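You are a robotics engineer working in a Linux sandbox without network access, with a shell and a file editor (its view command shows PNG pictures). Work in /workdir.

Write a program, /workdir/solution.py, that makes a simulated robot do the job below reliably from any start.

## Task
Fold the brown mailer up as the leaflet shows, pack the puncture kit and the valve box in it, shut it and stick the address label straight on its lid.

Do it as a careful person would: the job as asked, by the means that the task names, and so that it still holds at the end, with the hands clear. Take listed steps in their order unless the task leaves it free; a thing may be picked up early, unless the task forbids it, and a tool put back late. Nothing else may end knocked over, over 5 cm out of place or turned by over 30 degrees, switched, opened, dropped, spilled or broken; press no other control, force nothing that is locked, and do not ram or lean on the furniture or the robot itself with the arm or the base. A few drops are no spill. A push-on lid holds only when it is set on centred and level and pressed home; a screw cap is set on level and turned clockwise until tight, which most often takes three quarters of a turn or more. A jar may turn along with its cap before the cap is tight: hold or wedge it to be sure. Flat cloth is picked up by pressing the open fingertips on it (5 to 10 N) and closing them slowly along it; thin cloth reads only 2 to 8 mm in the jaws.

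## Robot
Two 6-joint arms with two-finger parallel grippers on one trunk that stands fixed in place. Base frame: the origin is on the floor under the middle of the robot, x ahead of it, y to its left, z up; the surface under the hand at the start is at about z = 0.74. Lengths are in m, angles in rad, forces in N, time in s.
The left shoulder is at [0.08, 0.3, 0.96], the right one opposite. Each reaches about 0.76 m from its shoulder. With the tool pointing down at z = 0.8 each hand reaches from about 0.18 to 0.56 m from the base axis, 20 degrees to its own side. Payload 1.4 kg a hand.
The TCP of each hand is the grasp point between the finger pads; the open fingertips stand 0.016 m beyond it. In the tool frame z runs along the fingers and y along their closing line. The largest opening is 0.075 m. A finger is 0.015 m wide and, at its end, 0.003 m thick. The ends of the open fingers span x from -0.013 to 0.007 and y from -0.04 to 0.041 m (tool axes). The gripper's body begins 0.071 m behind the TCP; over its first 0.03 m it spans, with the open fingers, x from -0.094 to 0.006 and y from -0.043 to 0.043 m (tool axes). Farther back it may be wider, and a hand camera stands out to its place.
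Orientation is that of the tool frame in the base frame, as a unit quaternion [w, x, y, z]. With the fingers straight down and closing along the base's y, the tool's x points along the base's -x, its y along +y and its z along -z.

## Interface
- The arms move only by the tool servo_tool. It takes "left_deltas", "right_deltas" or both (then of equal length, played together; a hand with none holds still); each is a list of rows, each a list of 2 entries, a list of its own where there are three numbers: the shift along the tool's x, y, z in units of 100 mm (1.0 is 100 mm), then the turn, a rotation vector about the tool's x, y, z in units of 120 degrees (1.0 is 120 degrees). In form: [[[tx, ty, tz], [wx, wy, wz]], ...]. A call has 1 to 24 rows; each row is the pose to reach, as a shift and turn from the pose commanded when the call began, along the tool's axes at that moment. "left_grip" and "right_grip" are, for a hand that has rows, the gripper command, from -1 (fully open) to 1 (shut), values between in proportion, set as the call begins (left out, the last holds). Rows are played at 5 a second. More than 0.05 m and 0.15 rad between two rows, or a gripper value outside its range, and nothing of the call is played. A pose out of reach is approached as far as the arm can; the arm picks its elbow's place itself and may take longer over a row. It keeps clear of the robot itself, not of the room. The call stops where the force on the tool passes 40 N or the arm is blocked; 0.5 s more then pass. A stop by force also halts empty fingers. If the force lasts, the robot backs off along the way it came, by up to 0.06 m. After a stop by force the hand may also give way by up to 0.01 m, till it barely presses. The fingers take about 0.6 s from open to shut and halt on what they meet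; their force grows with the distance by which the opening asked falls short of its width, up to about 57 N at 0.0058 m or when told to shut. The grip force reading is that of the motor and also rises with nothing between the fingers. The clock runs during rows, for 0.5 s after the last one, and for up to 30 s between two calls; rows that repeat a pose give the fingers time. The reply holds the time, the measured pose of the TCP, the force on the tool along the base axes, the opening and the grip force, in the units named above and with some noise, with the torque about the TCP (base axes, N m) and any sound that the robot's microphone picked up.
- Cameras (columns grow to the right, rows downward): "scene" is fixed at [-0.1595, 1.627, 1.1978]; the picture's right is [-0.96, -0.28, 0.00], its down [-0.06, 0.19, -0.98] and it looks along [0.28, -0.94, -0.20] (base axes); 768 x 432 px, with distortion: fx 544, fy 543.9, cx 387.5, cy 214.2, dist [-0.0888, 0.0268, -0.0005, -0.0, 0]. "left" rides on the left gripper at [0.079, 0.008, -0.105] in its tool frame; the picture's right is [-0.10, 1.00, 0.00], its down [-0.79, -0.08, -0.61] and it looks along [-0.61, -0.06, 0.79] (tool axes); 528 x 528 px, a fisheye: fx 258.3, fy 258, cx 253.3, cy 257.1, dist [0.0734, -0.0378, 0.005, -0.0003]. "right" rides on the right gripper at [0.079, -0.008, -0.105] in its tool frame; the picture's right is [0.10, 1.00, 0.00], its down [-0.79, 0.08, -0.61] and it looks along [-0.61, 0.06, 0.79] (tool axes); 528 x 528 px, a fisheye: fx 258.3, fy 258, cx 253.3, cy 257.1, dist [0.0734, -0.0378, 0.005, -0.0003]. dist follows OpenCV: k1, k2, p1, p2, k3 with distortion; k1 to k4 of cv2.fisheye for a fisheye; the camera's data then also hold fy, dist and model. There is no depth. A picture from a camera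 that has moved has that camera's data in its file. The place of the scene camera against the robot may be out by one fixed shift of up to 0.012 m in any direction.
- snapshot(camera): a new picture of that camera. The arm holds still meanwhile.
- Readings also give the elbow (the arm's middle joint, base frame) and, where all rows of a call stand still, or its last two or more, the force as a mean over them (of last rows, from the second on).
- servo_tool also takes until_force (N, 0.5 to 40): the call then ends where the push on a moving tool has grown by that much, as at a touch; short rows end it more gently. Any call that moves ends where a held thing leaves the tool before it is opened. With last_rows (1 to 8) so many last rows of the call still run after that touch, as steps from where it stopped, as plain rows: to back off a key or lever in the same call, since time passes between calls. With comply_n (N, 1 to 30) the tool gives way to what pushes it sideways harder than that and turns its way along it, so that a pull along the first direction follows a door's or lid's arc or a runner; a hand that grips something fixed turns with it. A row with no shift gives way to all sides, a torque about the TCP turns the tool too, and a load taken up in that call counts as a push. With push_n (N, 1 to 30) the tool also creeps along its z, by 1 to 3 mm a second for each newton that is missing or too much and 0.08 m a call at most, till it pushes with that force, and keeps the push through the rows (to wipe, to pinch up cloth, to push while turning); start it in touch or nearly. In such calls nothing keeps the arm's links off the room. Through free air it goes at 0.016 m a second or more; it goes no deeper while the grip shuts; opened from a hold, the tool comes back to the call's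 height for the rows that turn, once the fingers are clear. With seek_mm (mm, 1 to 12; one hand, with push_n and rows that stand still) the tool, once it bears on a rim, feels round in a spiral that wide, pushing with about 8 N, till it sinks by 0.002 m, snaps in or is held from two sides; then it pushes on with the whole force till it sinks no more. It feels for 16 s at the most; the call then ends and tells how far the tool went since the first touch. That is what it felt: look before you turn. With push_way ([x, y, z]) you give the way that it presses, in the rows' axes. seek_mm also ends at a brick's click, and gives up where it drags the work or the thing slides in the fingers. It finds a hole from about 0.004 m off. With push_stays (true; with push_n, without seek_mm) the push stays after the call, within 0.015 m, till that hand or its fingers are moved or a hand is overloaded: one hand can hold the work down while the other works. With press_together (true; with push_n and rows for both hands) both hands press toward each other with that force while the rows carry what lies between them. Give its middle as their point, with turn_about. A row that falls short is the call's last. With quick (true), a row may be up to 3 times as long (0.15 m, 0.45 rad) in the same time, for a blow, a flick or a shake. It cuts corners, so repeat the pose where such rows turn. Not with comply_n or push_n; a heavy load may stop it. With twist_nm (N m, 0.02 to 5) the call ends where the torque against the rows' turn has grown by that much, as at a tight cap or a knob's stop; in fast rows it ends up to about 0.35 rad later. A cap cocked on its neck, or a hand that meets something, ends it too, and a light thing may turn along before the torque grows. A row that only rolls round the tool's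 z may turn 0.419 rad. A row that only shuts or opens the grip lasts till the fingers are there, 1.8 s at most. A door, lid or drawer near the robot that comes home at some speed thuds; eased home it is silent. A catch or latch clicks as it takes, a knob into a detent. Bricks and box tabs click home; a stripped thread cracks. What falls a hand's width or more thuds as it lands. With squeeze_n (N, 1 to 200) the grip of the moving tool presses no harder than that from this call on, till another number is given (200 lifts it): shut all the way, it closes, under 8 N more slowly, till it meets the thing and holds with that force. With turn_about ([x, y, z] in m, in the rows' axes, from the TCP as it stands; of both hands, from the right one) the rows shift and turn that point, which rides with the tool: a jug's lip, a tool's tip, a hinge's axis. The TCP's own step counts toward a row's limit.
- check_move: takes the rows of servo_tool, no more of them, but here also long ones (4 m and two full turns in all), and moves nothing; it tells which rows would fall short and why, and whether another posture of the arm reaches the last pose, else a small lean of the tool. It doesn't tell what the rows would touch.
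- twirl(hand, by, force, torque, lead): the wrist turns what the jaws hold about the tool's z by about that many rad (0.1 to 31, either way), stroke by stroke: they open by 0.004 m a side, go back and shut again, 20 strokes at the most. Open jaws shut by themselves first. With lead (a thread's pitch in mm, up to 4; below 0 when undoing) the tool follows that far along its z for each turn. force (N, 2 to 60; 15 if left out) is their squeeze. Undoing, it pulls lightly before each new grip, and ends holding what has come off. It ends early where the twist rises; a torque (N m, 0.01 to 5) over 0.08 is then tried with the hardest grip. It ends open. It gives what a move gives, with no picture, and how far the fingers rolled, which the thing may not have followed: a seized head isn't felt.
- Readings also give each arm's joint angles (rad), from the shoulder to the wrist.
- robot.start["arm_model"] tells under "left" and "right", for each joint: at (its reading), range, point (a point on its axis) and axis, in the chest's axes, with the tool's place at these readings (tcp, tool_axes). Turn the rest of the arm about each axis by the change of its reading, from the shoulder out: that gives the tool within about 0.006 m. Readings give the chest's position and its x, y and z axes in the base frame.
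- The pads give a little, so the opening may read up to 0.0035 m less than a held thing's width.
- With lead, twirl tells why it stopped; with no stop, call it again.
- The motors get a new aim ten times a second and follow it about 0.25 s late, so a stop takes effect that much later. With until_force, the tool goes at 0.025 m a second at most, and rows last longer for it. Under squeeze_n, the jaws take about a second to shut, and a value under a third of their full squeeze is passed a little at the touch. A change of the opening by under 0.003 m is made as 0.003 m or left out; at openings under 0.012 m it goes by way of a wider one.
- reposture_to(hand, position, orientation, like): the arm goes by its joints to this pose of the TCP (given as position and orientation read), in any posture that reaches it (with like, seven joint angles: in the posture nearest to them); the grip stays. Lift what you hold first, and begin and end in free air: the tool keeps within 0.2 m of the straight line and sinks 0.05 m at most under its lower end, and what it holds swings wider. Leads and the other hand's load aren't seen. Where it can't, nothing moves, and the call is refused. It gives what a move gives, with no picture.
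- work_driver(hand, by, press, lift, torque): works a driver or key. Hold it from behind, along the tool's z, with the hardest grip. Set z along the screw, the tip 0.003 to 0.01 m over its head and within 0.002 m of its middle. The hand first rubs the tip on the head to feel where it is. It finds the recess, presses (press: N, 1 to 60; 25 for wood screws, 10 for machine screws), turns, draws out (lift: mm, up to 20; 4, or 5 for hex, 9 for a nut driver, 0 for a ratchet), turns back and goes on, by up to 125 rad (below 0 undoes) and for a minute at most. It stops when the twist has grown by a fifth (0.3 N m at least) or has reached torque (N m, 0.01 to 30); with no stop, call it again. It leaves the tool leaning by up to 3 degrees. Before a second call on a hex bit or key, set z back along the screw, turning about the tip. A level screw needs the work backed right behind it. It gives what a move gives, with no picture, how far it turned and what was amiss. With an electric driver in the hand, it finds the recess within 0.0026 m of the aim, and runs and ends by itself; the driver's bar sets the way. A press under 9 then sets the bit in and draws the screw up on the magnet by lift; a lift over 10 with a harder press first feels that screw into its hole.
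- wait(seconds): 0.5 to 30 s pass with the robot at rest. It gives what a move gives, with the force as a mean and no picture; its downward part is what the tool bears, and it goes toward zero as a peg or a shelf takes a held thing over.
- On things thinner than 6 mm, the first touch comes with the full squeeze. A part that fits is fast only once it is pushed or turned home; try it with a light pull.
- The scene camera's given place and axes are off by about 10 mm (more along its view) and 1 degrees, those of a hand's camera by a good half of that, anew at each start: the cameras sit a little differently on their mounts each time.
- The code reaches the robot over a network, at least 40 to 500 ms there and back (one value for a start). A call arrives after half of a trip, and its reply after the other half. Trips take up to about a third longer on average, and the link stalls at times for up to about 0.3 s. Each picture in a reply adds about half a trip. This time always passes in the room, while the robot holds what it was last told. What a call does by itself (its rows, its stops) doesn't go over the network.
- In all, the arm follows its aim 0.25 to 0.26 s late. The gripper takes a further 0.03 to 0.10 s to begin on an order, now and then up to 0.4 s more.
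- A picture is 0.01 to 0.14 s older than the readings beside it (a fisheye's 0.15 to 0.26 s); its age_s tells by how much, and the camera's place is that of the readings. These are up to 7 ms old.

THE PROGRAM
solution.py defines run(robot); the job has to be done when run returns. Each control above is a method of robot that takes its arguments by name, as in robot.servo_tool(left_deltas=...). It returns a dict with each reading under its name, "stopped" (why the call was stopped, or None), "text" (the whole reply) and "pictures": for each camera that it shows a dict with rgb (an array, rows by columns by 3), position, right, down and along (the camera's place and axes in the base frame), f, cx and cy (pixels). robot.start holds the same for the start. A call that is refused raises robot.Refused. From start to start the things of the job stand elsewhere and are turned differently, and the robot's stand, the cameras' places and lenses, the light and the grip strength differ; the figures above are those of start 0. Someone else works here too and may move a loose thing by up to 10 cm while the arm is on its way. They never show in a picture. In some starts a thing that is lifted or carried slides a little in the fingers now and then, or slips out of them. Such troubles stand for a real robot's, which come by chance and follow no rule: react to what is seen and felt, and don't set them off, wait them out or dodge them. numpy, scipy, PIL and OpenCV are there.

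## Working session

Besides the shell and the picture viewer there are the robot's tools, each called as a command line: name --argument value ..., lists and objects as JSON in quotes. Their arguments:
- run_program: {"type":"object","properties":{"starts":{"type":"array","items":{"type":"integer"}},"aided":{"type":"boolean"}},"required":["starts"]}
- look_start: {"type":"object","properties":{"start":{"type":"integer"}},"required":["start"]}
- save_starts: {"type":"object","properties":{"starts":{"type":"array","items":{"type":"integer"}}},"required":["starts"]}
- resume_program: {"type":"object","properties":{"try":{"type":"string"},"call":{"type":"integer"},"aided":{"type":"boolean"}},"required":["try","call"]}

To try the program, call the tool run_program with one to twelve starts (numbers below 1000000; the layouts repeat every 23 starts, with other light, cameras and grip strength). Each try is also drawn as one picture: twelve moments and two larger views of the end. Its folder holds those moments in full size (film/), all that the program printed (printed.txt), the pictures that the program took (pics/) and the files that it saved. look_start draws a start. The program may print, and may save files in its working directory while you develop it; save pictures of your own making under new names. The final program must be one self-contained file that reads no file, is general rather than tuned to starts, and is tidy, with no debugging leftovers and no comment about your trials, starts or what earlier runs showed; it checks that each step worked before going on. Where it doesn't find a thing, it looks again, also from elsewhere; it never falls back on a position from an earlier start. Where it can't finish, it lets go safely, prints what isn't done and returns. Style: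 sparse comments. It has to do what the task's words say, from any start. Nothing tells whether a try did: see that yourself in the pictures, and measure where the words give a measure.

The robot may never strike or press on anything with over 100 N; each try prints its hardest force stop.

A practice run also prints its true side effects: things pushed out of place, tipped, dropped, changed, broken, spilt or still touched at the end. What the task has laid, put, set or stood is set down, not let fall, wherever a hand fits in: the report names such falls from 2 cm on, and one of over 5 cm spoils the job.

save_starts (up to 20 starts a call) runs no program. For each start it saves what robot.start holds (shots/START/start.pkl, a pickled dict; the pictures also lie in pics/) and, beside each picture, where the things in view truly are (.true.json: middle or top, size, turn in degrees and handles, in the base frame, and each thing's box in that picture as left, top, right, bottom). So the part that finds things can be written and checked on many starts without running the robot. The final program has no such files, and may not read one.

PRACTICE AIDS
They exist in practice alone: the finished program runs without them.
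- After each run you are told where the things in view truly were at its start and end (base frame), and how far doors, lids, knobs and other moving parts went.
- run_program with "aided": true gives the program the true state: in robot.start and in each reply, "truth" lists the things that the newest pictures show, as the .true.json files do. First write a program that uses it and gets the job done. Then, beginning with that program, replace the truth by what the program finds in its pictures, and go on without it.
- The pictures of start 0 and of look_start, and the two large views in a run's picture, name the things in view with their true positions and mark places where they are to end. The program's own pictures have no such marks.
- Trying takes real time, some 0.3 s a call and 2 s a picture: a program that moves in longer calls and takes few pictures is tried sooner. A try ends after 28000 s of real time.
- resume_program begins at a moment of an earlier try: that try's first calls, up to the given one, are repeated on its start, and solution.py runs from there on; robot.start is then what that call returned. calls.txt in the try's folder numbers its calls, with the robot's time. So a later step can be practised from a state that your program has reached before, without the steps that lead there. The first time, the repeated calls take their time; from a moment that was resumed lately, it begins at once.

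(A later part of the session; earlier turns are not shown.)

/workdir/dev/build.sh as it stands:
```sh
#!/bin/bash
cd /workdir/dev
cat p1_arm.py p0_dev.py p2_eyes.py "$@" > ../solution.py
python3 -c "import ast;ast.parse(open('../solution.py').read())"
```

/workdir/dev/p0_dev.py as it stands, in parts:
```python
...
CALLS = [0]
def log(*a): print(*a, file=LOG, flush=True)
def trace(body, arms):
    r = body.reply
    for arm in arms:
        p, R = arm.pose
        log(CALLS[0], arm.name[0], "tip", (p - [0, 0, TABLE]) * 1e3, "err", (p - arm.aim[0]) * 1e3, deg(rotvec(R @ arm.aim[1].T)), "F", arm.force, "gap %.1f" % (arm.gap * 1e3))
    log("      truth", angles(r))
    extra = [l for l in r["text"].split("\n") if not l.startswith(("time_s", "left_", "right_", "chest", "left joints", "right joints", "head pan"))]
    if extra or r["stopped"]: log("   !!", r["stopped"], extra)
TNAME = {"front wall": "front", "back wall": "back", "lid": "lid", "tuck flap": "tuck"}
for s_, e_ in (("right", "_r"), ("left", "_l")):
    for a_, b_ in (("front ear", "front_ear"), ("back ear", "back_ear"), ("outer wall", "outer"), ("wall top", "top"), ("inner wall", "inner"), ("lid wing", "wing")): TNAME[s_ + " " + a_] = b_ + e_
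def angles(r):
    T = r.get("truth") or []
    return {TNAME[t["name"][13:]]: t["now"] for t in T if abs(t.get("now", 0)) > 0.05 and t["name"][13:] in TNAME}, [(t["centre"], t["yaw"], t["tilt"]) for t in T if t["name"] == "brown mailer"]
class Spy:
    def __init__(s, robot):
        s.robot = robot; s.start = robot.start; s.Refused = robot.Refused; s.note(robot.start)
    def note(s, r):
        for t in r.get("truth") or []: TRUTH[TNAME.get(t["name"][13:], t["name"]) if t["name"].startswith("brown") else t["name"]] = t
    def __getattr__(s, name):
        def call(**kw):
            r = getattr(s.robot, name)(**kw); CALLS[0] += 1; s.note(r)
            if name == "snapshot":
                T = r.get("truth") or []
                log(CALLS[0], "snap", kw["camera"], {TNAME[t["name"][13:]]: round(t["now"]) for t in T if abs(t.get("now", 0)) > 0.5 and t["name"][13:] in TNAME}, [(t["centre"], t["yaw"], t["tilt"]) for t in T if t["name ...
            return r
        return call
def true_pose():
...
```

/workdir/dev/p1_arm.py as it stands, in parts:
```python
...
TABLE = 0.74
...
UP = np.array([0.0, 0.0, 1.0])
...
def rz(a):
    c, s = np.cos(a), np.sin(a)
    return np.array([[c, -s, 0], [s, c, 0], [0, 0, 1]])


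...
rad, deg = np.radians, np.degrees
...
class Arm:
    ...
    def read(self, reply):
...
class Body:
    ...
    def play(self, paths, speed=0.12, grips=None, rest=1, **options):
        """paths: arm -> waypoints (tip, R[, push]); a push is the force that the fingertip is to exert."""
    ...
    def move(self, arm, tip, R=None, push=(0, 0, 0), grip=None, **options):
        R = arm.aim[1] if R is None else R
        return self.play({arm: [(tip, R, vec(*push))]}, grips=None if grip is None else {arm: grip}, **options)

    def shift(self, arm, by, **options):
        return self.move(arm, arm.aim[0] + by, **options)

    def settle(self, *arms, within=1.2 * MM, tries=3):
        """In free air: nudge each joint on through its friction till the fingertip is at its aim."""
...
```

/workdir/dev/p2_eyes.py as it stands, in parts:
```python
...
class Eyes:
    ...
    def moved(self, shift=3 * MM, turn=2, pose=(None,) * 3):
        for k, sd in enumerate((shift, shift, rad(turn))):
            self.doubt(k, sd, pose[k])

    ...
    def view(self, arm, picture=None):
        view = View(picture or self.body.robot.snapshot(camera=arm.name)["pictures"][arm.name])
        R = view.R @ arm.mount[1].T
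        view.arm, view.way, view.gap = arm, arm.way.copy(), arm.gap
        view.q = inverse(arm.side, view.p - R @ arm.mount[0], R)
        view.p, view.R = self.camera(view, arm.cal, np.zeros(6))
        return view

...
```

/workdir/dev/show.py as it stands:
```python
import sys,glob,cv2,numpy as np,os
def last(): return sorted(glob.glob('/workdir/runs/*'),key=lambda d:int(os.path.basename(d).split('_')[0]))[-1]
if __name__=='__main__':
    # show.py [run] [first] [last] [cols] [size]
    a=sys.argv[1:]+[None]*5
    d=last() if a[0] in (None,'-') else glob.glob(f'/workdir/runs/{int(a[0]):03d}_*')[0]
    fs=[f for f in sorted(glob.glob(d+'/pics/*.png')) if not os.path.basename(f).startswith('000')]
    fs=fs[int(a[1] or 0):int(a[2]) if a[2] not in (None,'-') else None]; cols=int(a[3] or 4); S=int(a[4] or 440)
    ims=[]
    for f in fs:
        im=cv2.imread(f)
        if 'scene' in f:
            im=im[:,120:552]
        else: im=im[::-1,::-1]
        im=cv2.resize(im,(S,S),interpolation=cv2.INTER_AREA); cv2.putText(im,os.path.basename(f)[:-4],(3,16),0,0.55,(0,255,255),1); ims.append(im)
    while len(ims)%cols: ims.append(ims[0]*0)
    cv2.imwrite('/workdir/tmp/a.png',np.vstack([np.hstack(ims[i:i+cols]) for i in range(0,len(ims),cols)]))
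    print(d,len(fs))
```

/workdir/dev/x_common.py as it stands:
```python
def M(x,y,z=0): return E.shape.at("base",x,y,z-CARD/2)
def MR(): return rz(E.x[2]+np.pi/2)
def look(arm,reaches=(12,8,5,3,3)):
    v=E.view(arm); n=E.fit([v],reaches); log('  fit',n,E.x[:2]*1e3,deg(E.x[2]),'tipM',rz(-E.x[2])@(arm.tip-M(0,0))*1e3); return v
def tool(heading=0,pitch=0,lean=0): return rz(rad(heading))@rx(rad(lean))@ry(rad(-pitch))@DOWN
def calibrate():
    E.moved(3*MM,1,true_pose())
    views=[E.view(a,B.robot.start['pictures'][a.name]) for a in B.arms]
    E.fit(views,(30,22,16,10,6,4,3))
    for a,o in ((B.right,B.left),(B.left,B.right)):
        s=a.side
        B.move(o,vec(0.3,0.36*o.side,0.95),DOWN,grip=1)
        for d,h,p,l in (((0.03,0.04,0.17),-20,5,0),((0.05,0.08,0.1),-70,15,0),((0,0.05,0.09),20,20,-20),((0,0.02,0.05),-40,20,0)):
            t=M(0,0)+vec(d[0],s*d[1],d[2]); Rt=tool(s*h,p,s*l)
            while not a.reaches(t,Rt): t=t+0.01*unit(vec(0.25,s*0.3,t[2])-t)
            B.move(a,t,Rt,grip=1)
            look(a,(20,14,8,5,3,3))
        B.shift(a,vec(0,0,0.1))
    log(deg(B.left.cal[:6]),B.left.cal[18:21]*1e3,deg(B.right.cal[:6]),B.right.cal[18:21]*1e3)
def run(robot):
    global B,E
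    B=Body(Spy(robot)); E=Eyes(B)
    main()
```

```bash
cd /workdir; sed -n '/=== lean/,$p' runs/010_start6/log.txt
```

```text
=== lean 8 F 3
32 l tip [386.2 288.9  14.6] err [-2.3  0.8 -0.6] [-0.3  0.3 -0.2] F [0.7 0.4 0.5] gap 74.9
      truth ({}, [([0.34, 0.121, 0.741], -109.0, 0)])
33 l tip [388.9 287.9  14.1] err [ 0.3 -0.2 -1.1] [0.2 0.  0.1] F [-2.7  0.   0.2] gap 74.9
      truth ({}, [([0.34, 0.121, 0.741], -109.0, 0)])
34 l tip [386.3 287.8  14.4] err [-2.2 -0.3 -0.8] [-0.1  0.4  0.1] F [ 1.5  0.9 -0.4] gap 74.9
      truth ({}, [([0.34, 0.121, 0.741], -109.0, 0)])
35 l tip [388.9 288.8  15.8] err [0.3 0.6 0.6] [0.1 0.  0.2] F [-0.7  0.4 -0.5] gap 74.9
      truth ({}, [([0.34, 0.121, 0.741], -109.0, 0)])
36 snap left {} [([0.34, 0.121, 0.741], -109.0, 0)]
  fit 133 [339.3 126.4] -106.8900218030598 tipM [-170.    -0.5   16.4]
37 l tip [388.2 284.8   5.4] err [ 0.3 -1.3  0.2] [ 0.1 -0.  -0.2] F [-0.2 -0.5  1. ] gap 74.9
      truth ({}, [([0.34, 0.121, 0.741], -109.0, 0)])
38 l tip [388.4 284.9   5. ] err [ 0.5 -1.2 -0.2] [ 0.2 -0.1 -0. ] F [-0.9  0.5  3.5] gap 74.9
      truth ({}, [([0.34, 0.121, 0.741], -109.0, 0)])
39 l tip [387.4 280.1   5.3] err [ 1.3 -0.2  0. ] [ 0.5 -0.3  0. ] F [2.5 3.  0.9] gap 74.9
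      truth ({}, [([0.34, 0.121, 0.741], -109.0, 0)])
40 snap left {} [([0.34, 0.121, 0.741], -109.0, 0)]
41 l tip [387.3 279.9   6.4] err [ 1.2 -0.4 -0.8] [ 0.5 -0.1  0.1] F [ 0.9  2.4 -0.7] gap 74.9
      truth ({'outer_l': 0.5}, [([0.34, 0.121, 0.741], -109.0, 0)])
42 l tip [387.1 280.3   8.8] err [ 1.  -0.  -0.4] [0.6 0.1 0.2] F [ 2.2  2.2 -1.4] gap 74.9
      truth ({'top_l': 0.2, 'outer_l': 1.6}, [([0.34, 0.121, 0.741], -109.0, 0)])
43 l tip [387.2 280.   11.7] err [ 1.1 -0.1 -0.6] [ 0.6 -0.   0.2] F [ 0.4  1.5 -1. ] gap 74.9
      truth ({'inner_l': 0.6, 'top_l': 0.9, 'outer_l': 2.5}, [([0.34, 0.121, 0.741], -109.0, 0)])
44 l tip [387. 280.  14.] err [ 1.   0.1 -1.2] [ 0.6 -0.   0.2] F [ 1.   2.6 -1.7] gap 74.9
      truth ({'inner_l': 1.0, 'top_l': 1.3, 'outer_l': 3.2}, [([0.34, 0.121, 0.741], -109.0, 0)])
45 snap left {'inner_l': 1, 'top_l': 1, 'outer_l': 3} [([0.34, 0.121, 0.741], -109.0, 0)]
46 l tip [392.5 297.9  17.6] err [1.5 1.3 0.4] [0.4 0.  0.2] F [-2.5 -0.5  0.9] gap 74.9
      truth ({'inner_l': 1.0, 'top_l': 1.3, 'outer_l': 0.4}, [([0.34, 0.121, 0.741], -109.0, 0)])
47 snap left {'inner_l': 1, 'top_l': 1} [([0.34, 0.121, 0.741], -109.0, 0)]
=== lean 8 F 7
48 l tip [389.  289.5  14.9] err [ 0.6  1.5 -0.3] [0.4 0.3 0.1] F [ 2.2  0.5 -0.3] gap 74.9
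      truth ({'inner_l': 1.0, 'top_l': 1.3, 'outer_l': 0.4}, [([0.34, 0.121, 0.741], -109.0, 0)])
49 l tip [387.4 287.   14.6] err [-1.  -1.  -0.6] [ 0.1  0.1 -0. ] F [ 1.9  0.5 -0.4] gap 74.9
      truth ({'inner_l': 1.0, 'top_l': 1.3, 'outer_l': 0.4}, [([0.34, 0.121, 0.741], -109.0, 0)])
50 l tip [388.4 288.2  15.6] err [0.  0.2 0.4] [0.1 0.  0.1] F [ 0.  -0.7 -0.8] gap 74.9
      truth ({'inner_l': 1.0, 'top_l': 1.3, 'outer_l': 0.4}, [([0.34, 0.121, 0.741], -109.0, 0)])
51 snap left {'inner_l': 1, 'top_l': 1} [([0.34, 0.121, 0.741], -109.0, 0)]
  fit 136 [339.4 126.5] -106.95030046674664 tipM [-169.1   -0.3   15.5]
52 l tip [387.  285.7   6.1] err [-1.  -0.5  0.9] [ 0.  -0.3 -0. ] F [1.1 0.2 1.2] gap 74.9
      truth ({'inner_l': 1.0, 'top_l': 1.3, 'outer_l': 0.4}, [([0.34, 0.121, 0.741], -109.0, 0)])
53 l tip [387. 285.   5.] err [-1.  -1.1 -0.2] [-0.  -0.3  0. ] F [-1.4  0.9  3.9] gap 74.9
      truth ({'inner_l': 1.0, 'top_l': 1.3, 'outer_l': 0.4}, [([0.34, 0.121, 0.741], -109.0, 0)])
54 l tip [385.4 278.8   5.4] err [-0.9 -1.6  0.2] [ 0.6 -0.1  0.4] F [ 3.1  4.7 -0.5] gap 74.9
      truth ({'inner_l': 1.0, 'top_l': 1.3, 'outer_l': 0.6}, [([0.34, 0.121, 0.741], -109.0, 0)])
55 snap left {'inner_l': 1, 'top_l': 1, 'outer_l': 1} [([0.34, 0.121, 0.741], -109.0, 0)]
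56 l tip [385.8 279.1   6.9] err [-0.5 -1.3 -0.3] [ 0.7 -0.   0.4] F [ 1.8  5.2 -0.7] gap 74.9
      truth ({'inner_l': 1.0, 'top_l': 1.3, 'outer_l': 1.3}, [([0.34, 0.121, 0.741], -109.0, 0)])
57 l tip [385.4 279.2   8.9] err [-0.8 -1.2 -0.3] [0.7 0.3 0.4] F [ 1.   4.3 -0.6] gap 74.9
      truth ({'inner_l': 1.0, 'top_l': 1.3, 'outer_l': 2.3}, [([0.34, 0.121, 0.741], -109.0, 0)])
58 l tip [385.2 278.6  11.6] err [-1.  -1.6 -0.6] [0.7 0.4 0.3] F [ 2.9  5.4 -1. ] gap 74.9
      truth ({'inner_l': 1.5, 'top_l': 1.8, 'outer_l': 3.3}, [([0.34, 0.121, 0.741], -109.0, 0)])
59 l tip [385.2 278.6  15.8] err [-1.  -1.4  0.6] [0.7 0.4 0.3] F [ 0.3  4.4 -0.9] gap 74.9
      truth ({'inner_l': 2.7, 'top_l': 3.1, 'outer_l': 4.2}, [([0.34, 0.121, 0.741], -109.0, 0)])
60 snap left {'inner_l': 3, 'top_l': 3, 'outer_l': 4} [([0.34, 0.121, 0.741], -109.0, 0)]
61 l tip [392.5 296.8  18.7] err [1.2 0.1 1.5] [ 0.3 -0.2  0.1] F [-1.7 -0.9 -0.2] gap 74.9
      truth ({'inner_l': 1.1, 'top_l': 1.0, 'outer_l': 0.2}, [([0.34, 0.121, 0.741], -109.0, 0)])
62 snap left {'inner_l': 1, 'top_l': 1} [([0.34, 0.121, 0.741], -109.0, 0)]
=== lean 16 F 7
63 l tip [390.8 289.4  21.8] err [1.9 0.3 1.5] [ 0.4 -0.7  0.4] F [-2.4 -0.5  0.1] gap 74.9
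      truth ({'inner_l': 1.1, 'top_l': 1.0, 'outer_l': 0.2}, [([0.34, 0.121, 0.741], -109.0, 0)])
64 l tip [389.6 289.1  20.9] err [ 0.7 -0.   0.6] [-0.2 -0.3 -0.2] F [-1.6 -0.8  0.8] gap 74.9
      truth ({'inner_l': 1.1, 'top_l': 1.0, 'outer_l': 0.2}, [([0.34, 0.121, 0.741], -109.0, 0)])
65 snap left {'inner_l': 1, 'top_l': 1} [([0.34, 0.121, 0.741], -109.0, 0)]
  fit 151 [339.2 126.4] -106.92017150277633 tipM [-170.5    0.7   20.8]
66 l tip [385.1 287.   10.8] err [-2.9 -0.1  0.5] [-0.3  0.7 -0.3] F [-0.5 -0.4  3.5] gap 74.9
      truth ({'inner_l': 1.1, 'top_l': 1.0, 'outer_l': 0.2}, [([0.34, 0.121, 0.741], -109.0, 0)])
67 l tip [385.9 287.   10.3] err [-2.2 -0.1 -0. ] [-0.3  0.5 -0.3] F [1.2 0.5 4.8] gap 74.9
      truth ({'inner_l': 1.1, 'top_l': 1.0, 'outer_l': 0.2}, [([0.34, 0.121, 0.741], -109.0, 0)])
68 l tip [384.  280.6  10.2] err [-2.3 -0.8 -0.1] [0.4 0.5 0.2] F [1.6 5.3 1.3] gap 74.9
      truth ({'inner_l': 1.1, 'top_l': 1.0, 'outer_l': 0.2}, [([0.34, 0.121, 0.741], -109.0, 0)])
69 snap left {'inner_l': 1, 'top_l': 1} [([0.34, 0.121, 0.741], -109.0, 0)]
70 l tip [384.3 280.5  11.9] err [-2.  -0.8 -0.4] [0.6 0.6 0.2] F [ 2.8  5.4 -0.9] gap 74.9
      truth ({'inner_l': 1.1, 'top_l': 1.0, 'outer_l': 1.0}, [([0.34, 0.121, 0.741], -109.0, 0)])
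71 l tip [383.9 280.7  13.4] err [-2.3 -0.6 -0.9] [0.6 0.9 0.2] F [ 1.5  4.9 -1. ] gap 74.9
      truth ({'inner_l': 1.1, 'top_l': 1.0, 'outer_l': 1.8}, [([0.34, 0.121, 0.741], -109.0, 0)])
72 l tip [384.1 280.4  16.3] err [-2.1 -0.8 -1.1] [0.6 0.9 0.2] F [ 2.3  5.6 -0.8] gap 74.9
      truth ({'inner_l': 1.1, 'top_l': 1.4, 'outer_l': 3.0}, [([0.34, 0.121, 0.741], -109.0, 0)])
73 l tip [383.8 280.3  19.4] err [-2.3 -0.7 -1. ] [0.6 0.8 0.3] F [ 2.8  5.4 -1.4] gap 74.9
      truth ({'inner_l': 1.9, 'top_l': 2.3, 'outer_l': 3.7}, [([0.34, 0.121, 0.741], -109.0, 0)])
74 snap left {'inner_l': 2, 'top_l': 2, 'outer_l': 4} [([0.34, 0.121, 0.741], -109.0, 0)]
75 l tip [391.7 298.9  23. ] err [0.5 1.2 0.7] [ 0.1  0.2 -0.3] F [ 0.7 -0.3  0.8] gap 74.9
      truth ({'inner_l': 1.2, 'top_l': 1.1, 'outer_l': 0.2}, [([0.34, 0.121, 0.741], -109.0, 0)])
76 snap left {'inner_l': 1, 'top_l': 1} [([0.34, 0.121, 0.741], -109.0, 0)]
=== lean 30 F 9
77 l tip [390.2 293.3  29.5] err [0.5 0.8 0.7] [ 0.3 -0.1  0.2] F [-1.6 -0.6  0.8] gap 74.9
      truth ({'inner_l': 1.2, 'top_l': 1.1, 'outer_l': 0.2}, [([0.34, 0.121, 0.741], -109.0, 0)])
78 l tip [388.3 292.6  28.9] err [-1.4  0.1  0.1] [-0.2  0.2 -0.2] F [-2.6 -0.5  0.3] gap 74.9
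      truth ({'inner_l': 1.2, 'top_l': 1.1, 'outer_l': 0.2}, [([0.34, 0.121, 0.741], -109.0, 0)])
79 l tip [390.1 292.   29.1] err [ 0.4 -0.4  0.3] [-0.1 -0.1 -0.2] F [ 0.9  0.2 -0.6] gap 74.9
      truth ({'inner_l': 1.2, 'top_l': 1.1, 'outer_l': 0.2}, [([0.34, 0.121, 0.741], -109.0, 0)])
80 snap left {'inner_l': 1, 'top_l': 1} [([0.34, 0.121, 0.741], -109.0, 0)]
  fit 171 [339. 126.] -106.96949238600824 tipM [-173.8    1.    27.8]
81 l tip [388.3 289.3  18. ] err [-0.7 -0.8 -0.7] [-0.2  0.4 -0.3] F [0.5 1.  2.9] gap 74.9
      truth ({'inner_l': 1.2, 'top_l': 1.1, 'outer_l': 0.2}, [([0.34, 0.121, 0.741], -109.0, 0)])
82 l tip [388.4 289.6  17.5] err [-0.6 -0.5 -1.2] [-0.2  0.4 -0.3] F [0.  0.5 4.1] gap 74.9
      truth ({'inner_l': 1.2, 'top_l': 1.1, 'outer_l': 0.2}, [([0.34, 0.121, 0.741], -109.0, 0)])
83 l tip [383.1 276.2  18.7] err [-4.2 -8.1 -0. ] [-0.5  0.9 -0.1] F [4.1 5.9 1. ] gap 74.9
      truth ({'inner_l': 2.8, 'top_l': 3.2, 'outer_l': 5.2}, [([0.34, 0.121, 0.741], -109.0, 0)])
84 snap left {'inner_l': 3, 'top_l': 3, 'outer_l': 5} [([0.34, 0.121, 0.741], -109.0, 0)]
85 l tip [382.3 275.6  19.4] err [-4.9 -8.7 -1.3] [-0.6  1.1  0.1] F [ 1.6  4.6 -0.6] gap 74.9
      truth ({'inner_l': 3.5, 'top_l': 3.9, 'outer_l': 5.2}, [([0.34, 0.121, 0.741], -109.0, 0)])
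86 l tip [382.1 275.2  21. ] err [-5.2 -9.1 -1.7] [-0.5  1.5  0.2] F [ 2.5  3.2 -0.4] gap 74.9
      truth ({'inner_l': 4.2, 'top_l': 4.7, 'outer_l': 5.6}, [([0.34, 0.121, 0.741], -109.0, 0)])
87 l tip [381.  274.2  25.1] err [-6.3 -9.9 -0.6] [-0.6  2.1  0. ] F [ 0.3  3.1 -1.5] gap 74.9
      truth ({'inner_l': 4.8, 'top_l': 5.4, 'outer_l': 7.1}, [([0.34, 0.121, 0.741], -109.0, 0)])
88 l tip [380.1 273.7  28.4] err [ -7.  -10.2  -0.4] [-0.7  2.4  0. ] F [ 1.4  4.4 -1.9] gap 74.9
      truth ({'inner_l': 5.5, 'top_l': 6.2, 'outer_l': 8.3}, [([0.34, 0.121, 0.741], -109.0, 0)])
89 snap left {'inner_l': 6, 'top_l': 6, 'outer_l': 8} [([0.34, 0.121, 0.741], -109.0, 0)]
90 l tip [391.5 298.4  30.8] err [-0.7 -2.1  0. ] [-0.6  0.1  0.1] F [-2.8 -0.5  0.8] gap 74.9
      truth ({'inner_l': 1.0, 'top_l': 1.0, 'outer_l': 0.2}, [([0.34, 0.121, 0.741], -109.0, 0)])
91 snap left {'inner_l': 1, 'top_l': 1} [([0.34, 0.121, 0.741], -109.0, 0)]
92 snap scene {'inner_l': 1, 'top_l': 1} [([0.34, 0.121, 0.741], -109.0, 0)]
```

```bash
cd /workdir/dev
python3 - <<'E'
s=open('p0_dev.py').read()
a=s.index('def trace'); b=s.index('TNAME = ')
s=s[:a]+'''def trace(body, arms):
    r = body.reply
    sh = E.shape if "E" in globals() else None
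    for arm in arms:
        p, R = arm.pose
        RM = rz(E.x[2])
        log(CALLS[0], arm.name[0], RM.T @ (p - [E.x[0], E.x[1], TABLE]) * 1e3, "e", RM.T @ (p - arm.aim[0]) * 1e3, "F", np.round(RM.T @ arm.force), "g %.1f" % (arm.gap * 1e3), angles(r) if arm is arms[-1] else "")
    extra = [l for l in r["text"].split("\\n") if not l.startswith(("time_s", "left_", "right_", "chest", "left joints", "right joints", "head pan"))]
    if extra or r["stopped"]: log("   !!", r["stopped"], extra)
'''+s[b:]
a=s.index('def angles'); b=s.index('class Spy')
s=s[:a]+'''LASTT = {}
def angles(r):
    out = []
    for t in r.get("truth") or []:
        if t["name"][13:] in TNAME:
            k, v = TNAME[t["name"][13:]], round(t["now"])
            if abs(LASTT.get(k, 0) - v) >= 1: out.append(f"{k}={v}"); LASTT[k] = v
        elif t["name"] in ("brown mailer", "puncture kit", "valve box", "address label"):
            v = (round(t["centre"][0] * 1e3), round(t["centre"][1] * 1e3), round(t["centre"][2] * 1e3), round(t["yaw"]), t["tilt"])
            if LASTT.get(t["name"]) != v: out.append(f"{t['name'].split()[-1]}={v}"); LASTT[t["name"]] = v
    return " ".join(out)
'''+s[b:]
a=s.index('                T = r.get("truth") or []\n                log(CALLS[0], "snap"'); b=s.index('            return r\n        return call')
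s=s[:a]+'''                log(CALLS[0], "snap", kw["camera"], angles(r))
'''+s[b:]
open('p0_dev.py','w').write(s)
E
cat > e6.py <<'E'
def main():
    calibrate()
    L,R=B.left,B.right
    def T(lean): return MR()@tool(-90,0,-lean)
    def pad(p,Rt,g=0.0375): return p-Rt@[0,g,0],Rt
    B.play({L:[pad(M(-40,-125,50),T(12))],R:[(M(50,40,100),MR()@tool(60,20))]},grips={L:-1})
    B.move(R,M(50,40,12),speed=0.06); B.settle(R); look(R)
    B.move(R,M(50,40,3),speed=0.02); B.move(R,M(50,40,3),push=(0,0,-12),speed=0.02); E.moved(); look(R)
    B.move(L,*pad(M(-40,-124,10),T(12)),speed=0.05); B.settle(L); look(L)
    B.move(L,*pad(M(-40,-121,0),T(12)),speed=0.02); B.shift(L,0,push=(0,0,-1.5),speed=0.02)
    u=MR()@[1,0,0]
    B.move(L,*pad(M(-40,-116.5,0),T(12)),push=u*4+[0,0,-1],speed=0.01); E.view(L)
    for a in (10,20,30,45):
        c,s=np.cos(rad(a)),np.sin(rad(a))
        B.move(L,*pad(M(-40,-61.5-55*c,55*s*(1-a/300)),T(12)),push=(u*c-UP*s)*3*(a<45),speed=0.02)
    E.view(L)
    for a in (60,90,110,130,150):
        log('== to',a)
        B.move(L,*pad(M(-40,-61.5-30/np.tan(rad(a))-2/np.sin(rad(a)),30),T(12 if a<80 else 25)),speed=0.03); E.view(L)
        B.move(L,*pad(M(-40,-108,20),T(12)),speed=0.03); E.view(L)
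        B.shift(L,0,rest=10)
    B.robot.snapshot(camera='scene')
E
./build.sh x_common.py e6.py
```

```text
(no output)
```

run_program --starts '[6]' --aided true

```text
start 6: the program ran to its end; ended at 86 s after 65 calls; force stops 0; side effects: spares box is still touched; picture: runs/011_start6/film.png
truly, at the start (base frame, m): brown mailer middle [0.34, 0.121, 0.741], turned -109.0 degrees; puncture kit middle [0.359, 0.399, 0.748], turned -168.0 degrees; brown mailer inside top [0.344, 0.12, 0.743], turned -109.0 degrees; valve box middle [0.493, 0.376, 0.748], turned 126.0 degrees; address label middle [0.512, -0.208, 0.815], turned -69.0 degrees; brown mailer right outer wall middle [0.304, 0.016, 0.741], turned to 0.0 degrees (shut 90.0, open 0.0); brown mailer right wall top middle [0.294, -0.013, 0.741], turned to 0.0 degrees (shut 90.0, open 0.0); brown mailer right front ear middle [0.223, 0.048, 0.741], turned to -0.0 degrees (shut 90.0, open 0.0); brown mailer right inner wall middle [0.285, -0.042, 0.741], turned to 0.0 degrees (shut 90.0, open 0.0); brown mailer left front ear middle [0.292, 0.251, 0.741], turned to -0.0 degrees (shut 90.0, open 0.0); brown mailer right back ear middle [0.389, -0.009, 0.741], turned to 0.0 degrees (shut 90.0, open 0.0); brown mailer front wall middle [0.256, 0.15, 0.741], turned to 0.0 degrees (shut 90.0, open 0.0); brown mailer left wall top middle [0.386, 0.255, 0.741], turned to 0.0 degrees (shut 90.0, open 0.0); brown mailer left outer wall middle [0.376, 0.226, 0.741], turned to 0.0 degrees (shut 90.0, open 0.0); brown mailer left inner wall middle [0.396, 0.284, 0.741], turned to 0.0 degrees (shut 90.0, open 0.0); brown mailer back wall middle [0.425, 0.092, 0.741], turned to -0.0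 degrees (shut 90.0, open 0.0)
truly, at the end (base frame, m): brown mailer middle [0.34, 0.121, 0.741], turned -109.0 degrees; puncture kit middle [0.359, 0.399, 0.748], turned -168.0 degrees; brown mailer inside top [0.344, 0.12, 0.743], turned -109.0 degrees; valve box middle [0.493, 0.376, 0.748], turned 126.0 degrees; address label middle [0.512, -0.208, 0.815], turned -69.0 degrees; brown mailer right outer wall middle [0.304, 0.016, 0.741], turned to 0.0 degrees (shut 90.0, open 0.0); brown mailer right back ear middle [0.389, -0.009, 0.741], turned to 0.0 degrees (shut 90.0, open 0.0); brown mailer back wall middle [0.425, 0.092, 0.741], turned to 0.0 degrees (shut 90.0, open 0.0); brown mailer front wall middle [0.256, 0.15, 0.742], turned to -0.0 degrees (shut 90.0, open 0.0); brown mailer right wall top middle [0.295, -0.013, 0.742], turned to -0.0 degrees (shut 90.0, open 0.0); brown mailer left front ear middle [0.292, 0.251, 0.742], turned to -0.0 degrees (shut 90.0, open 0.0); brown mailer right inner wall middle [0.285, -0.042, 0.742], turned to -0.0 degrees (shut 90.0, open 0.0); brown mailer right front ear middle [0.223, 0.048, 0.741], turned to 0.0 degrees (shut 90.0, open 0.0); brown mailer right lid wing middle [0.479, -0.024, 0.741], turned to 0.0 degrees (shut 90.0, open 0.0); brown mailer lid middle [0.507, 0.064, 0.742], turned to -0.0 degrees (shut 90.0, open 0.0); brown mailer left outer wall middle [0.376, 0.226, 0.742], turned to -0.0 degrees (shut 90.0, open 0.0)
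truly, parts that move: brown mailer right outer wall turns from 90 (shut) to 0 (open) degrees: 0 at the start, 0 to 0 on the way, 0 at the end; brown mailer right wall top turns from 90 (shut) to 0 (open) degrees: 0 at the start, 0 to 0 on the way, -0 at the end; brown mailer right front ear turns from 90 (shut) to 0 (open) degrees: -0 at the start, -0 to -0 on the way, 0 at the end; brown mailer right inner wall turns from 90 (shut) to 0 (open) degrees: 0 at the start, 0 to 0 on the way, -0 at the end; brown mailer left front ear turns from 90 (shut) to 0 (open) degrees: -0 at the start, -0 to -0 on the way, -0 at the end; brown mailer right back ear turns from 90 (shut) to 0 (open) degrees: 0 at the start, 0 to 0 on the way, 0 at the end; brown mailer front wall turns from 90 (shut) to 0 (open) degrees: 0 at the start, 0 to 0 on the way, -0 at the end; brown mailer left wall top turns from 90 (shut) to 0 (open) degrees: 0 at the start, 0 to 0 on the way, 0 at the end
```

```bash
cd /workdir; tail -n +38 runs/011_start6/log.txt; python3 dev/show.py - 10 - 5 360
```

```text
25 snap right 
  fit 166 [339.6 126.9] -106.91507721221316 tipM [50.5 40.4 12.1]
26 r [50.5 39.4  4.1] e [ 0.5 -0.6  1.1] F [ 0. -0.  2.] g 0.0 
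   !! None ['stops so far: 1']
27 r [51.4 39.2  2.5] e [ 1.4 -0.8 -0.5] F [ 3. -1. 14.] g 0.0 
   !! None ['stops so far: 1']
28 snap right 
  fit 159 [338.7 127.6] -106.92222706638717 tipM [51.7 40.4  3. ]
29 l [ -37.3 -138.9   66.5] e [ 2.7 21.8 48.7] F [ 1. -0.  0.] g 74.9 
   !! None ["left hand out of reach, approached as far as the arm can: row 3 (row 3: the arm would meet the robot's body; short by 0.011 m and 0.052 rad)", 'stops so far: 1']
30 snap left 
  fit 55 [339.2 127. ] -106.90841619692092 tipM [ -38.2 -141.2   66.3]
31 l [ -38.2 -141.2   66.2] e [ 1.8 16.5 58.4] F [-0.  0.  1.] g 74.9 
   !! None ["left hand out of reach, approached as far as the arm can: row 1 (row 1: the arm would meet the robot's body; short by 0.008 m and 0.017 rad)", 'stops so far: 1']
32 l [ -38.7 -141.8   64.6] e [-0.5 -0.7 -1.6] F [-0. -1.  0.] g 74.9 
   !! None ['stops so far: 1']
33 l [ -38.7 -141.8   64.6] e [ 1.3 11.3 56.8] F [0. 1. 1.] g 74.9 
   !! None ["left hand out of reach, approached as far as the arm can: row 1 (row 1: the arm would meet the robot's body; short by 0.006 m and 0.017 rad)", 'stops so far: 1']
34 snap left 
35 l [ -38.8 -141.9   64.6] e [ 1.2 10.5 47.5] F [ 1. -0.  1.] g 74.9 
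   !! None ["left hand out of reach, approached as far as the arm can: row 1 (row 1: the arm would meet the robot's body; short by 0.006 m and 0.017 rad)", 'stops so far: 1']
36 l [ -38.8 -142.    64.6] e [ 1.2  7.9 39.2] F [-0. -0.  2.] g 74.9 
   !! None ["left hand out of reach, approached as far as the arm can: row 1 (row 1: the arm would meet the robot's body; short by 0.006 m and 0.035 rad)", 'stops so far: 1']
37 l [ -38.8 -142.    64.6] e [ 1.2  3.8 32. ] F [-0.  0.  0.] g 74.9 
   !! None ["left hand out of reach, approached as far as the arm can: row 1 (row 1: the arm would meet the robot's body; short by 0.006 m and 0.035 rad)", 'stops so far: 1']
38 l [ -38.9 -141.    57.5] e [ 1.1 -3.9 16.6] F [-0. -2. -0.] g 74.9 
   !! None ["left hand out of reach, approached as far as the arm can: row 3 (row 3: the arm would meet the robot's body; short by 0.005 m and 0.035 rad)", 'stops so far: 1']
39 snap left 
== to 60
40 l [ -39.7 -128.    47.6] e [  0.3 -10.2   9.8] F [-1. -2.  0.] g 74.9 
   !! None ['left hand out of reach, approached as far as the arm can: row 4 (row 4: the arm would meet the other arm; short by 0.007 m and 0.035 rad)', 'stops so far: 1']
41 snap left 
42 l [ -39.3 -127.9   47.5] e [ 0.7 16.7 19.7] F [-0. -2.  0.] g 74.9 
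   !! None ["left hand out of reach, approached as far as the arm can: row 1 (row 1: the arm would meet the robot's body; short by 0.006 m and 0.017 rad)", 'stops so far: 1']
43 snap left 
44 l [ -39.4 -127.9   47.5] e [-0.1  0.  -0. ] F [-0. -0.  0.] g 74.9 
   !! None ['stops so far: 1']
== to 90
45 l [ -39.7 -128.6   47. ] e [  0.3 -31.1   1.2] F [-0. -0.  0.] g 74.9 
   !! None ['left hand out of reach, approached as far as the arm can: row 1 (row 1: the arm would meet the other arm; short by 0.003 m and 0.035 rad)', 'stops so far: 1']
46 snap left 
47 l [ -39.5 -128.1   47. ] e [ 0.5 16.5 19.2] F [ 2.  1. -0.] g 74.9 
   !! None ["left hand out of reach, approached as far as the arm can: row 1 (row 1: the arm would meet the robot's body; short by 0.008 m and 0.017 rad)", 'stops so far: 1']
48 snap left 
49 l [ -39.6 -128.3   46.9] e [-0.2 -0.1 -0. ] F [-1. -1.  0.] g 74.9 
   !! None ['stops so far: 1']
== to 110
50 l [ -39.8 -128.2   46.9] e [  0.2 -41.5   1.1] F [-1. -1.  0.] g 74.9 
   !! None ['left hand out of reach, approached as far as the arm can: row 1 (row 1: the arm would meet the other arm; short by 0.003 m and 0.017 rad)', 'stops so far: 1']
51 snap left 
52 l [ -39.8 -128.2   46.9] e [ 0.2 16.5 19.1] F [-0. -1.  1.] g 74.9 
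   !! None ["left hand out of reach, approached as far as the arm can: row 1 (row 1: the arm would meet the robot's body; short by 0.009 m and 0.035 rad)", 'stops so far: 1']
53 snap left 
54 l [ -39.7 -128.2   46.9] e [0.1 0.  0. ] F [-1. -1.  0.] g 74.9 
   !! None ['stops so far: 1']
== to 130
55 l [ -39.7 -128.2   46.9] e [  0.3 -55.3   1.1] F [-1. -2.  1.] g 74.9 
   !! None ['left hand out of reach, approached as far as the arm can: row 1 (row 1: the arm would meet the other arm; short by 0.003 m and 0.017 rad)', 'stops so far: 1']
56 snap left 
57 l [ -39.7 -128.1   47. ] e [ 0.3 16.6 19.2] F [-0. -2.  1.] g 74.9 
   !! None ["left hand out of reach, approached as far as the arm can: row 1 (row 1: the arm would meet the robot's body; short by 0.008 m and 0.035 rad)", 'stops so far: 1']
58 snap left 
59 l [ -39.9 -128.8   46.3] e [-0.2 -0.7 -0.7] F [-1. -1. -0.] g 74.9 
   !! None ['stops so far: 1']
== to 150
60 l [ -39.9 -128.8   46.3] e [  0.1 -81.2   0.4] F [-1. -1.  0.] g 74.9 
   !! None ['left hand out of reach, approached as far as the arm can: row 1 (row 1: the arm would meet the other arm; short by 0.004 m and 0.017 rad)', 'stops so far: 1']
61 snap left 
62 l [ -39.9 -128.8   46.3] e [ 0.1 15.9 18.5] F [-1. -1. -1.] g 74.9 
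   !! None ["left hand out of reach, approached as far as the arm can: row 1 (row 1: the arm would meet the robot's body; short by 0.008 m and 0.017 rad)", 'stops so far: 1']
63 snap left 
64 l [ -39.9 -128.8   46.4] e [-0.  -0.1  0.1] F [ 0. -1.  0.] g 74.9 
   !! None ['stops so far: 1']
65 snap scene 
/workdir/runs/011_start6 14
```

View /workdir/tmp/a.png

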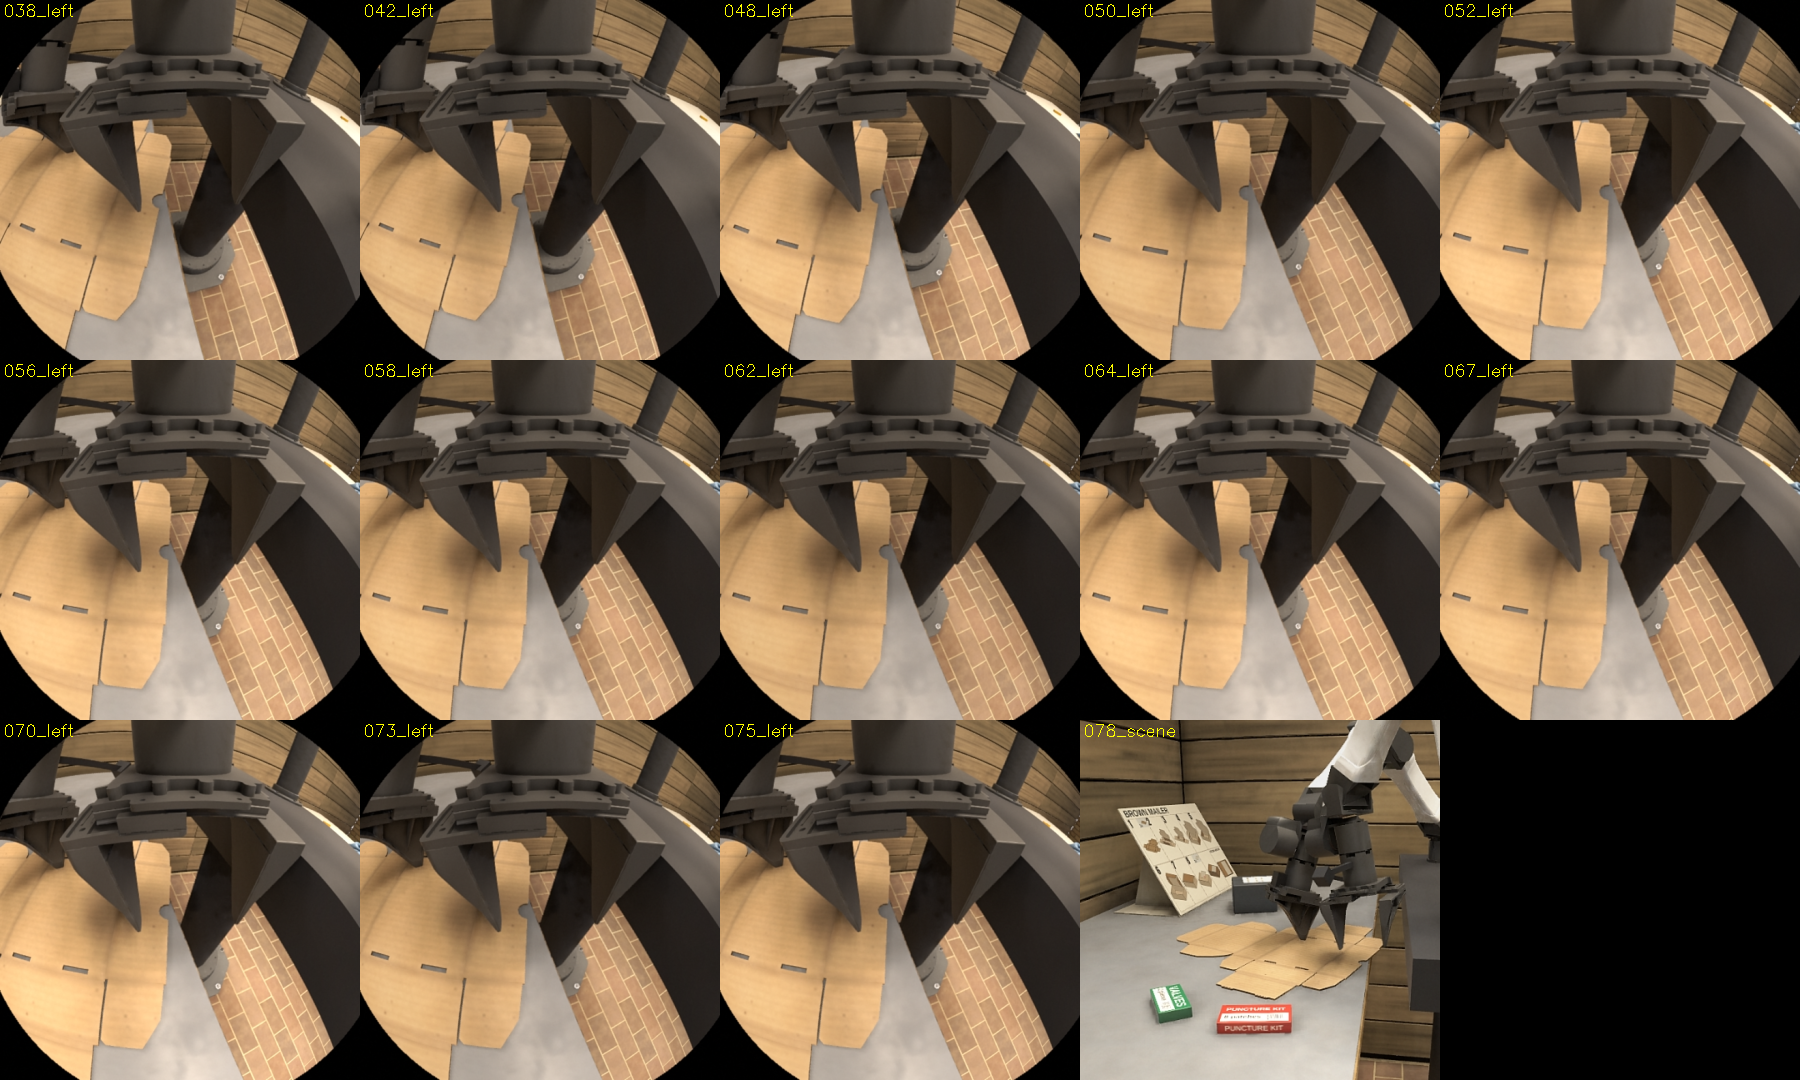

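```bash
cd /workdir/dev; cat > e6.py <<'E'
def main():
    calibrate()
    L,R=B.left,B.right
    def T(lean): return MR()@tool(0,0,-lean)
    def pad(p,Rt,g=0.0375): return p-Rt@[0,g,0],Rt
    B.play({L:[pad(M(-215,0,50),T(12))],R:[(M(70,0,100),MR()@tool(0,0,40))]},grips={L:-1})
    B.move(R,M(70,0,12),speed=0.06); B.settle(R); look(R)
    B.move(R,M(70,0,3),speed=0.02); B.move(R,M(70,0,3),push=(0,0,-12),speed=0.02); E.moved(); look(R)
    u=MR()@[0,-1,0]
    # left front ear
    y=-80
    B.play({L:[pad(M(-146,y,50),T(12)),pad(M(-146,y,10),T(12))]},speed=0.05); B.settle(L); look(L)
    B.move(L,*pad(M(-141,y,0),T(12)),speed=0.02); B.shift(L,0,push=(0,0,-1.5),speed=0.02)
    B.move(L,*pad(M(-136.7,y,0),T(12)),push=u*4+[0,0,-1],speed=0.01); E.view(L)
    for a in (10,20,30,45):
        c,s=np.cos(rad(a)),np.sin(rad(a))
        B.move(L,*pad(M(-80-56.7*c,y,56.7*s*(1-a/300)),T(12)),push=(u*c-UP*s)*3*(a<45),speed=0.02)
    E.view(L)
    for a in (60,90,110,130,150):
        log('== to',a)
        B.move(L,*pad(M(-80+min(35,-30/np.tan(rad(a)))-2/np.sin(rad(a)),y,30 if a<140 else 22),T(12 if a<80 else 25)),speed=0.03); E.view(L)
        B.move(L,*pad(M(-124,y,15),T(30)),speed=0.03); E.view(L)
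        B.shift(L,0,rest=10)
    robot=B.robot
    robot.wait(seconds=20); E.view(L)
    B.robot.snapshot(camera='scene')
E
./build.sh x_common.py e6.py
```

```text
(no output)
```

run_program --starts '[6]' --aided true

```text
start 6: the program ran to its end; ended at 136 s after 69 calls; force stops 0; side effects: spares box is still touched; picture: runs/012_start6/film.png
truly, at the start (base frame, m): brown mailer middle [0.34, 0.121, 0.741], turned -109.0 degrees; puncture kit middle [0.359, 0.399, 0.748], turned -168.0 degrees; brown mailer inside top [0.344, 0.12, 0.743], turned -109.0 degrees; valve box middle [0.493, 0.376, 0.748], turned 126.0 degrees; address label middle [0.512, -0.208, 0.815], turned -69.0 degrees; brown mailer right outer wall middle [0.304, 0.016, 0.741], turned to 0.0 degrees (shut 90.0, open 0.0); brown mailer right wall top middle [0.294, -0.013, 0.741], turned to 0.0 degrees (shut 90.0, open 0.0); brown mailer right front ear middle [0.223, 0.048, 0.741], turned to -0.0 degrees (shut 90.0, open 0.0); brown mailer right inner wall middle [0.285, -0.042, 0.741], turned to 0.0 degrees (shut 90.0, open 0.0); brown mailer left front ear middle [0.292, 0.251, 0.741], turned to -0.0 degrees (shut 90.0, open 0.0); brown mailer right back ear middle [0.389, -0.009, 0.741], turned to 0.0 degrees (shut 90.0, open 0.0); brown mailer front wall middle [0.256, 0.15, 0.741], turned to 0.0 degrees (shut 90.0, open 0.0); brown mailer left wall top middle [0.386, 0.255, 0.741], turned to 0.0 degrees (shut 90.0, open 0.0); brown mailer left outer wall middle [0.376, 0.226, 0.741], turned to 0.0 degrees (shut 90.0, open 0.0); brown mailer left inner wall middle [0.396, 0.284, 0.741], turned to 0.0 degrees (shut 90.0, open 0.0); brown mailer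 back wall middle [0.425, 0.092, 0.741], turned to -0.0 degrees (shut 90.0, open 0.0)
truly, at the end (base frame, m): brown mailer middle [0.34, 0.122, 0.741], turned -109.0 degrees; puncture kit middle [0.359, 0.399, 0.748], turned -168.0 degrees; brown mailer inside top [0.344, 0.121, 0.743], turned -109.0 degrees; valve box middle [0.493, 0.376, 0.748], turned 126.0 degrees; address label middle [0.512, -0.208, 0.815], turned -69.0 degrees; brown mailer right outer wall middle [0.305, 0.017, 0.741], turned to 0.0 degrees (shut 90.0, open 0.0); brown mailer left front ear middle [0.292, 0.252, 0.742], turned to 1.0 degrees (shut 90.0, open 0.0); brown mailer right wall top middle [0.295, -0.012, 0.742], turned to -0.0 degrees (shut 90.0, open 0.0); brown mailer right inner wall middle [0.285, -0.041, 0.742], turned to -0.0 degrees (shut 90.0, open 0.0); brown mailer right back ear middle [0.389, -0.008, 0.742], turned to 0.0 degrees (shut 90.0, open 0.0); brown mailer left outer wall middle [0.376, 0.227, 0.741], turned to -0.0 degrees (shut 90.0, open 0.0); brown mailer right front ear middle [0.223, 0.049, 0.742], turned to 0.0 degrees (shut 90.0, open 0.0); brown mailer left wall top middle [0.386, 0.256, 0.741], turned to 0.0 degrees (shut 90.0, open 0.0); brown mailer front wall middle [0.256, 0.151, 0.742], turned to 0.0 degrees (shut 90.0, open 0.0); brown mailer left inner wall middle [0.396, 0.285, 0.741], turned to 0.0 degrees (shut 90.0, open 0.0); brown mailer back wall middle [0.425, 0.093, 0.741], turned to 0.0 degrees (shut 90.0, open 0.0)
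truly, parts that move: brown mailer right outer wall turns from 90 (shut) to 0 (open) degrees: 0 at the start, 0 to 0 on the way, 0 at the end; brown mailer right wall top turns from 90 (shut) to 0 (open) degrees: 0 at the start, 0 to 0 on the way, -0 at the end; brown mailer right front ear turns from 90 (shut) to 0 (open) degrees: -0 at the start, -0 to -0 on the way, 0 at the end; brown mailer right inner wall turns from 90 (shut) to 0 (open) degrees: 0 at the start, 0 to 0 on the way, -0 at the end; brown mailer left front ear turns from 90 (shut) to 0 (open) degrees: -0 at the start, -0 to 8.7 on the way, 1 at the end; brown mailer right back ear turns from 90 (shut) to 0 (open) degrees: 0 at the start, 0 to 0 on the way, 0 at the end; brown mailer front wall turns from 90 (shut) to 0 (open) degrees: 0 at the start, 0 to 0 on the way, 0 at the end; brown mailer left wall top turns from 90 (shut) to 0 (open) degrees: 0 at the start, 0 to 0 on the way, 0 at the end
```

```bash
cd /workdir; tail -n +38 runs/012_start6/log.txt | cut -c1-200; python3 dev/show.py - 10 - 5 360
```

```text
27 r [71.4 -1.8 -0.1] e [ 1.4 -1.8 -3.1] F [ 5. -1. 13.] g 0.0 
28 snap right 
  fit 144 [338.3 129. ] -106.92073278965296 tipM [71.1  0.8  0.8]
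29 l [-108.9  -81.4   17. ] e [ 0.4 -1.4 -0.8] F [-0.  0.  0.] g 74.9 
30 l [-109.2  -81.4   17.3] e [ 0.1 -1.4 -0.5] F [ 0.  1. -1.] g 74.9 
31 l [-109.3  -80.6   17.8] e [ 0.1 -0.6  0. ] F [-1.  1. -2.] g 74.9 
32 snap left 
  fit 63 [339.3 128.2] -107.02910129459148 tipM [-109.7  -83.2   17.2]
33 l [-105.1  -81.5    7.5] e [-0.8 -1.5 -0.3] F [-1. -1.  2.] g 74.9 
34 l [-105.2  -81.3    7.3] e [-0.9 -1.3 -0.5] F [-2.  0.  3.] g 74.9 
35 l [-99.4 -80.8   7.9] e [ 0.6 -0.8  0.1] F [-5.  1. -0.] g 74.9 
36 snap left 
37 l [-98.7 -81.   16.1] e [ 0.4 -1.  -1.2] F [-3.  0. -1.] g 74.9 front_ear_l=9
38 l [-92.2 -79.8  25.4] e [ 4.4  0.2 -0.5] F [-0. -0. -1.] g 74.9 front_ear_l=1
39 l [-87.1 -79.6  32.9] e [ 5.4  0.4 -0.4] F [-0.  0. -1.] g 74.9 
40 l [-81.2 -75.3  44. ] e [2.2 4.7 2.2] F [-1.  1. -0.] g 74.9 
41 snap left 
== to 60
42 l [-60.8 -80.5  37.9] e [ 2.1 -0.5  0.1] F [ 0. -2.  1.] g 74.9 
43 snap left 
44 l [-93.4 -78.   34.3] e [-1.9  2.   0.6] F [ 2. -1.  1.] g 74.9 
45 snap left 
46 l [-93.5 -77.9  34.3] e [-2.   2.1  0.6] F [ 1. -1.  1.] g 74.9 
== to 90
47 l [-47.7 -79.7  46.1] e [0.3 0.3 0.3] F [-1.  2. -1.] g 74.9 
48 snap left 
49 l [-92.6 -78.   33.8] e [-1.1  2.   0.1] F [ 1. -1.  1.] g 74.9 
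50 snap left 
51 l [-92.7 -77.8  33.8] e [-1.2  2.2  0.1] F [ 1. -2.  0.] g 74.9 
== to 110
52 l [-37.6 -79.1  46.9] e [-0.4  0.9  1.1] F [-1.  2.  0.] g 74.9 
53 snap left 
54 l [-92.5 -77.8  34.3] e [-1.   2.2  0.6] F [ 1. -1.  1.] g 74.9 mailer=(340, 122, 741, -109, 0)
55 snap left 
56 l [-92.6 -77.7  34.2] e [-1.1  2.3  0.5] F [ 1. -1.  1.] g 74.9 
== to 130
57 l [-23.4 -79.9  46.9] e [0.1 0.1 1.1] F [-0.  1.  0.] g 74.9 
58 snap left 
59 l [-92.7 -79.   33.7] e [-1.2  1.  -0.1] F [ 1. -1. -1.] g 74.9 
60 snap left 
61 l [-92.8 -78.8  33.8] e [-1.3  1.2  0. ] F [ 1. -1.  0.] g 74.9 
== to 150
62 l [-14.  -79.3  38.9] e [1.  0.7 1. ] F [-1.  1. -1.] g 74.9 
63 snap left 
64 l [-93.1 -78.6  33.3] e [-1.6  1.4 -0.5] F [ 1. -2.  1.] g 74.9 
65 snap left 
66 l [-93.1 -78.5  33.3] e [-1.6  1.5 -0.5] F [ 2. -2.  1.] g 74.9 
68 snap left 
69 snap scene 
/workdir/runs/012_start6 15
```

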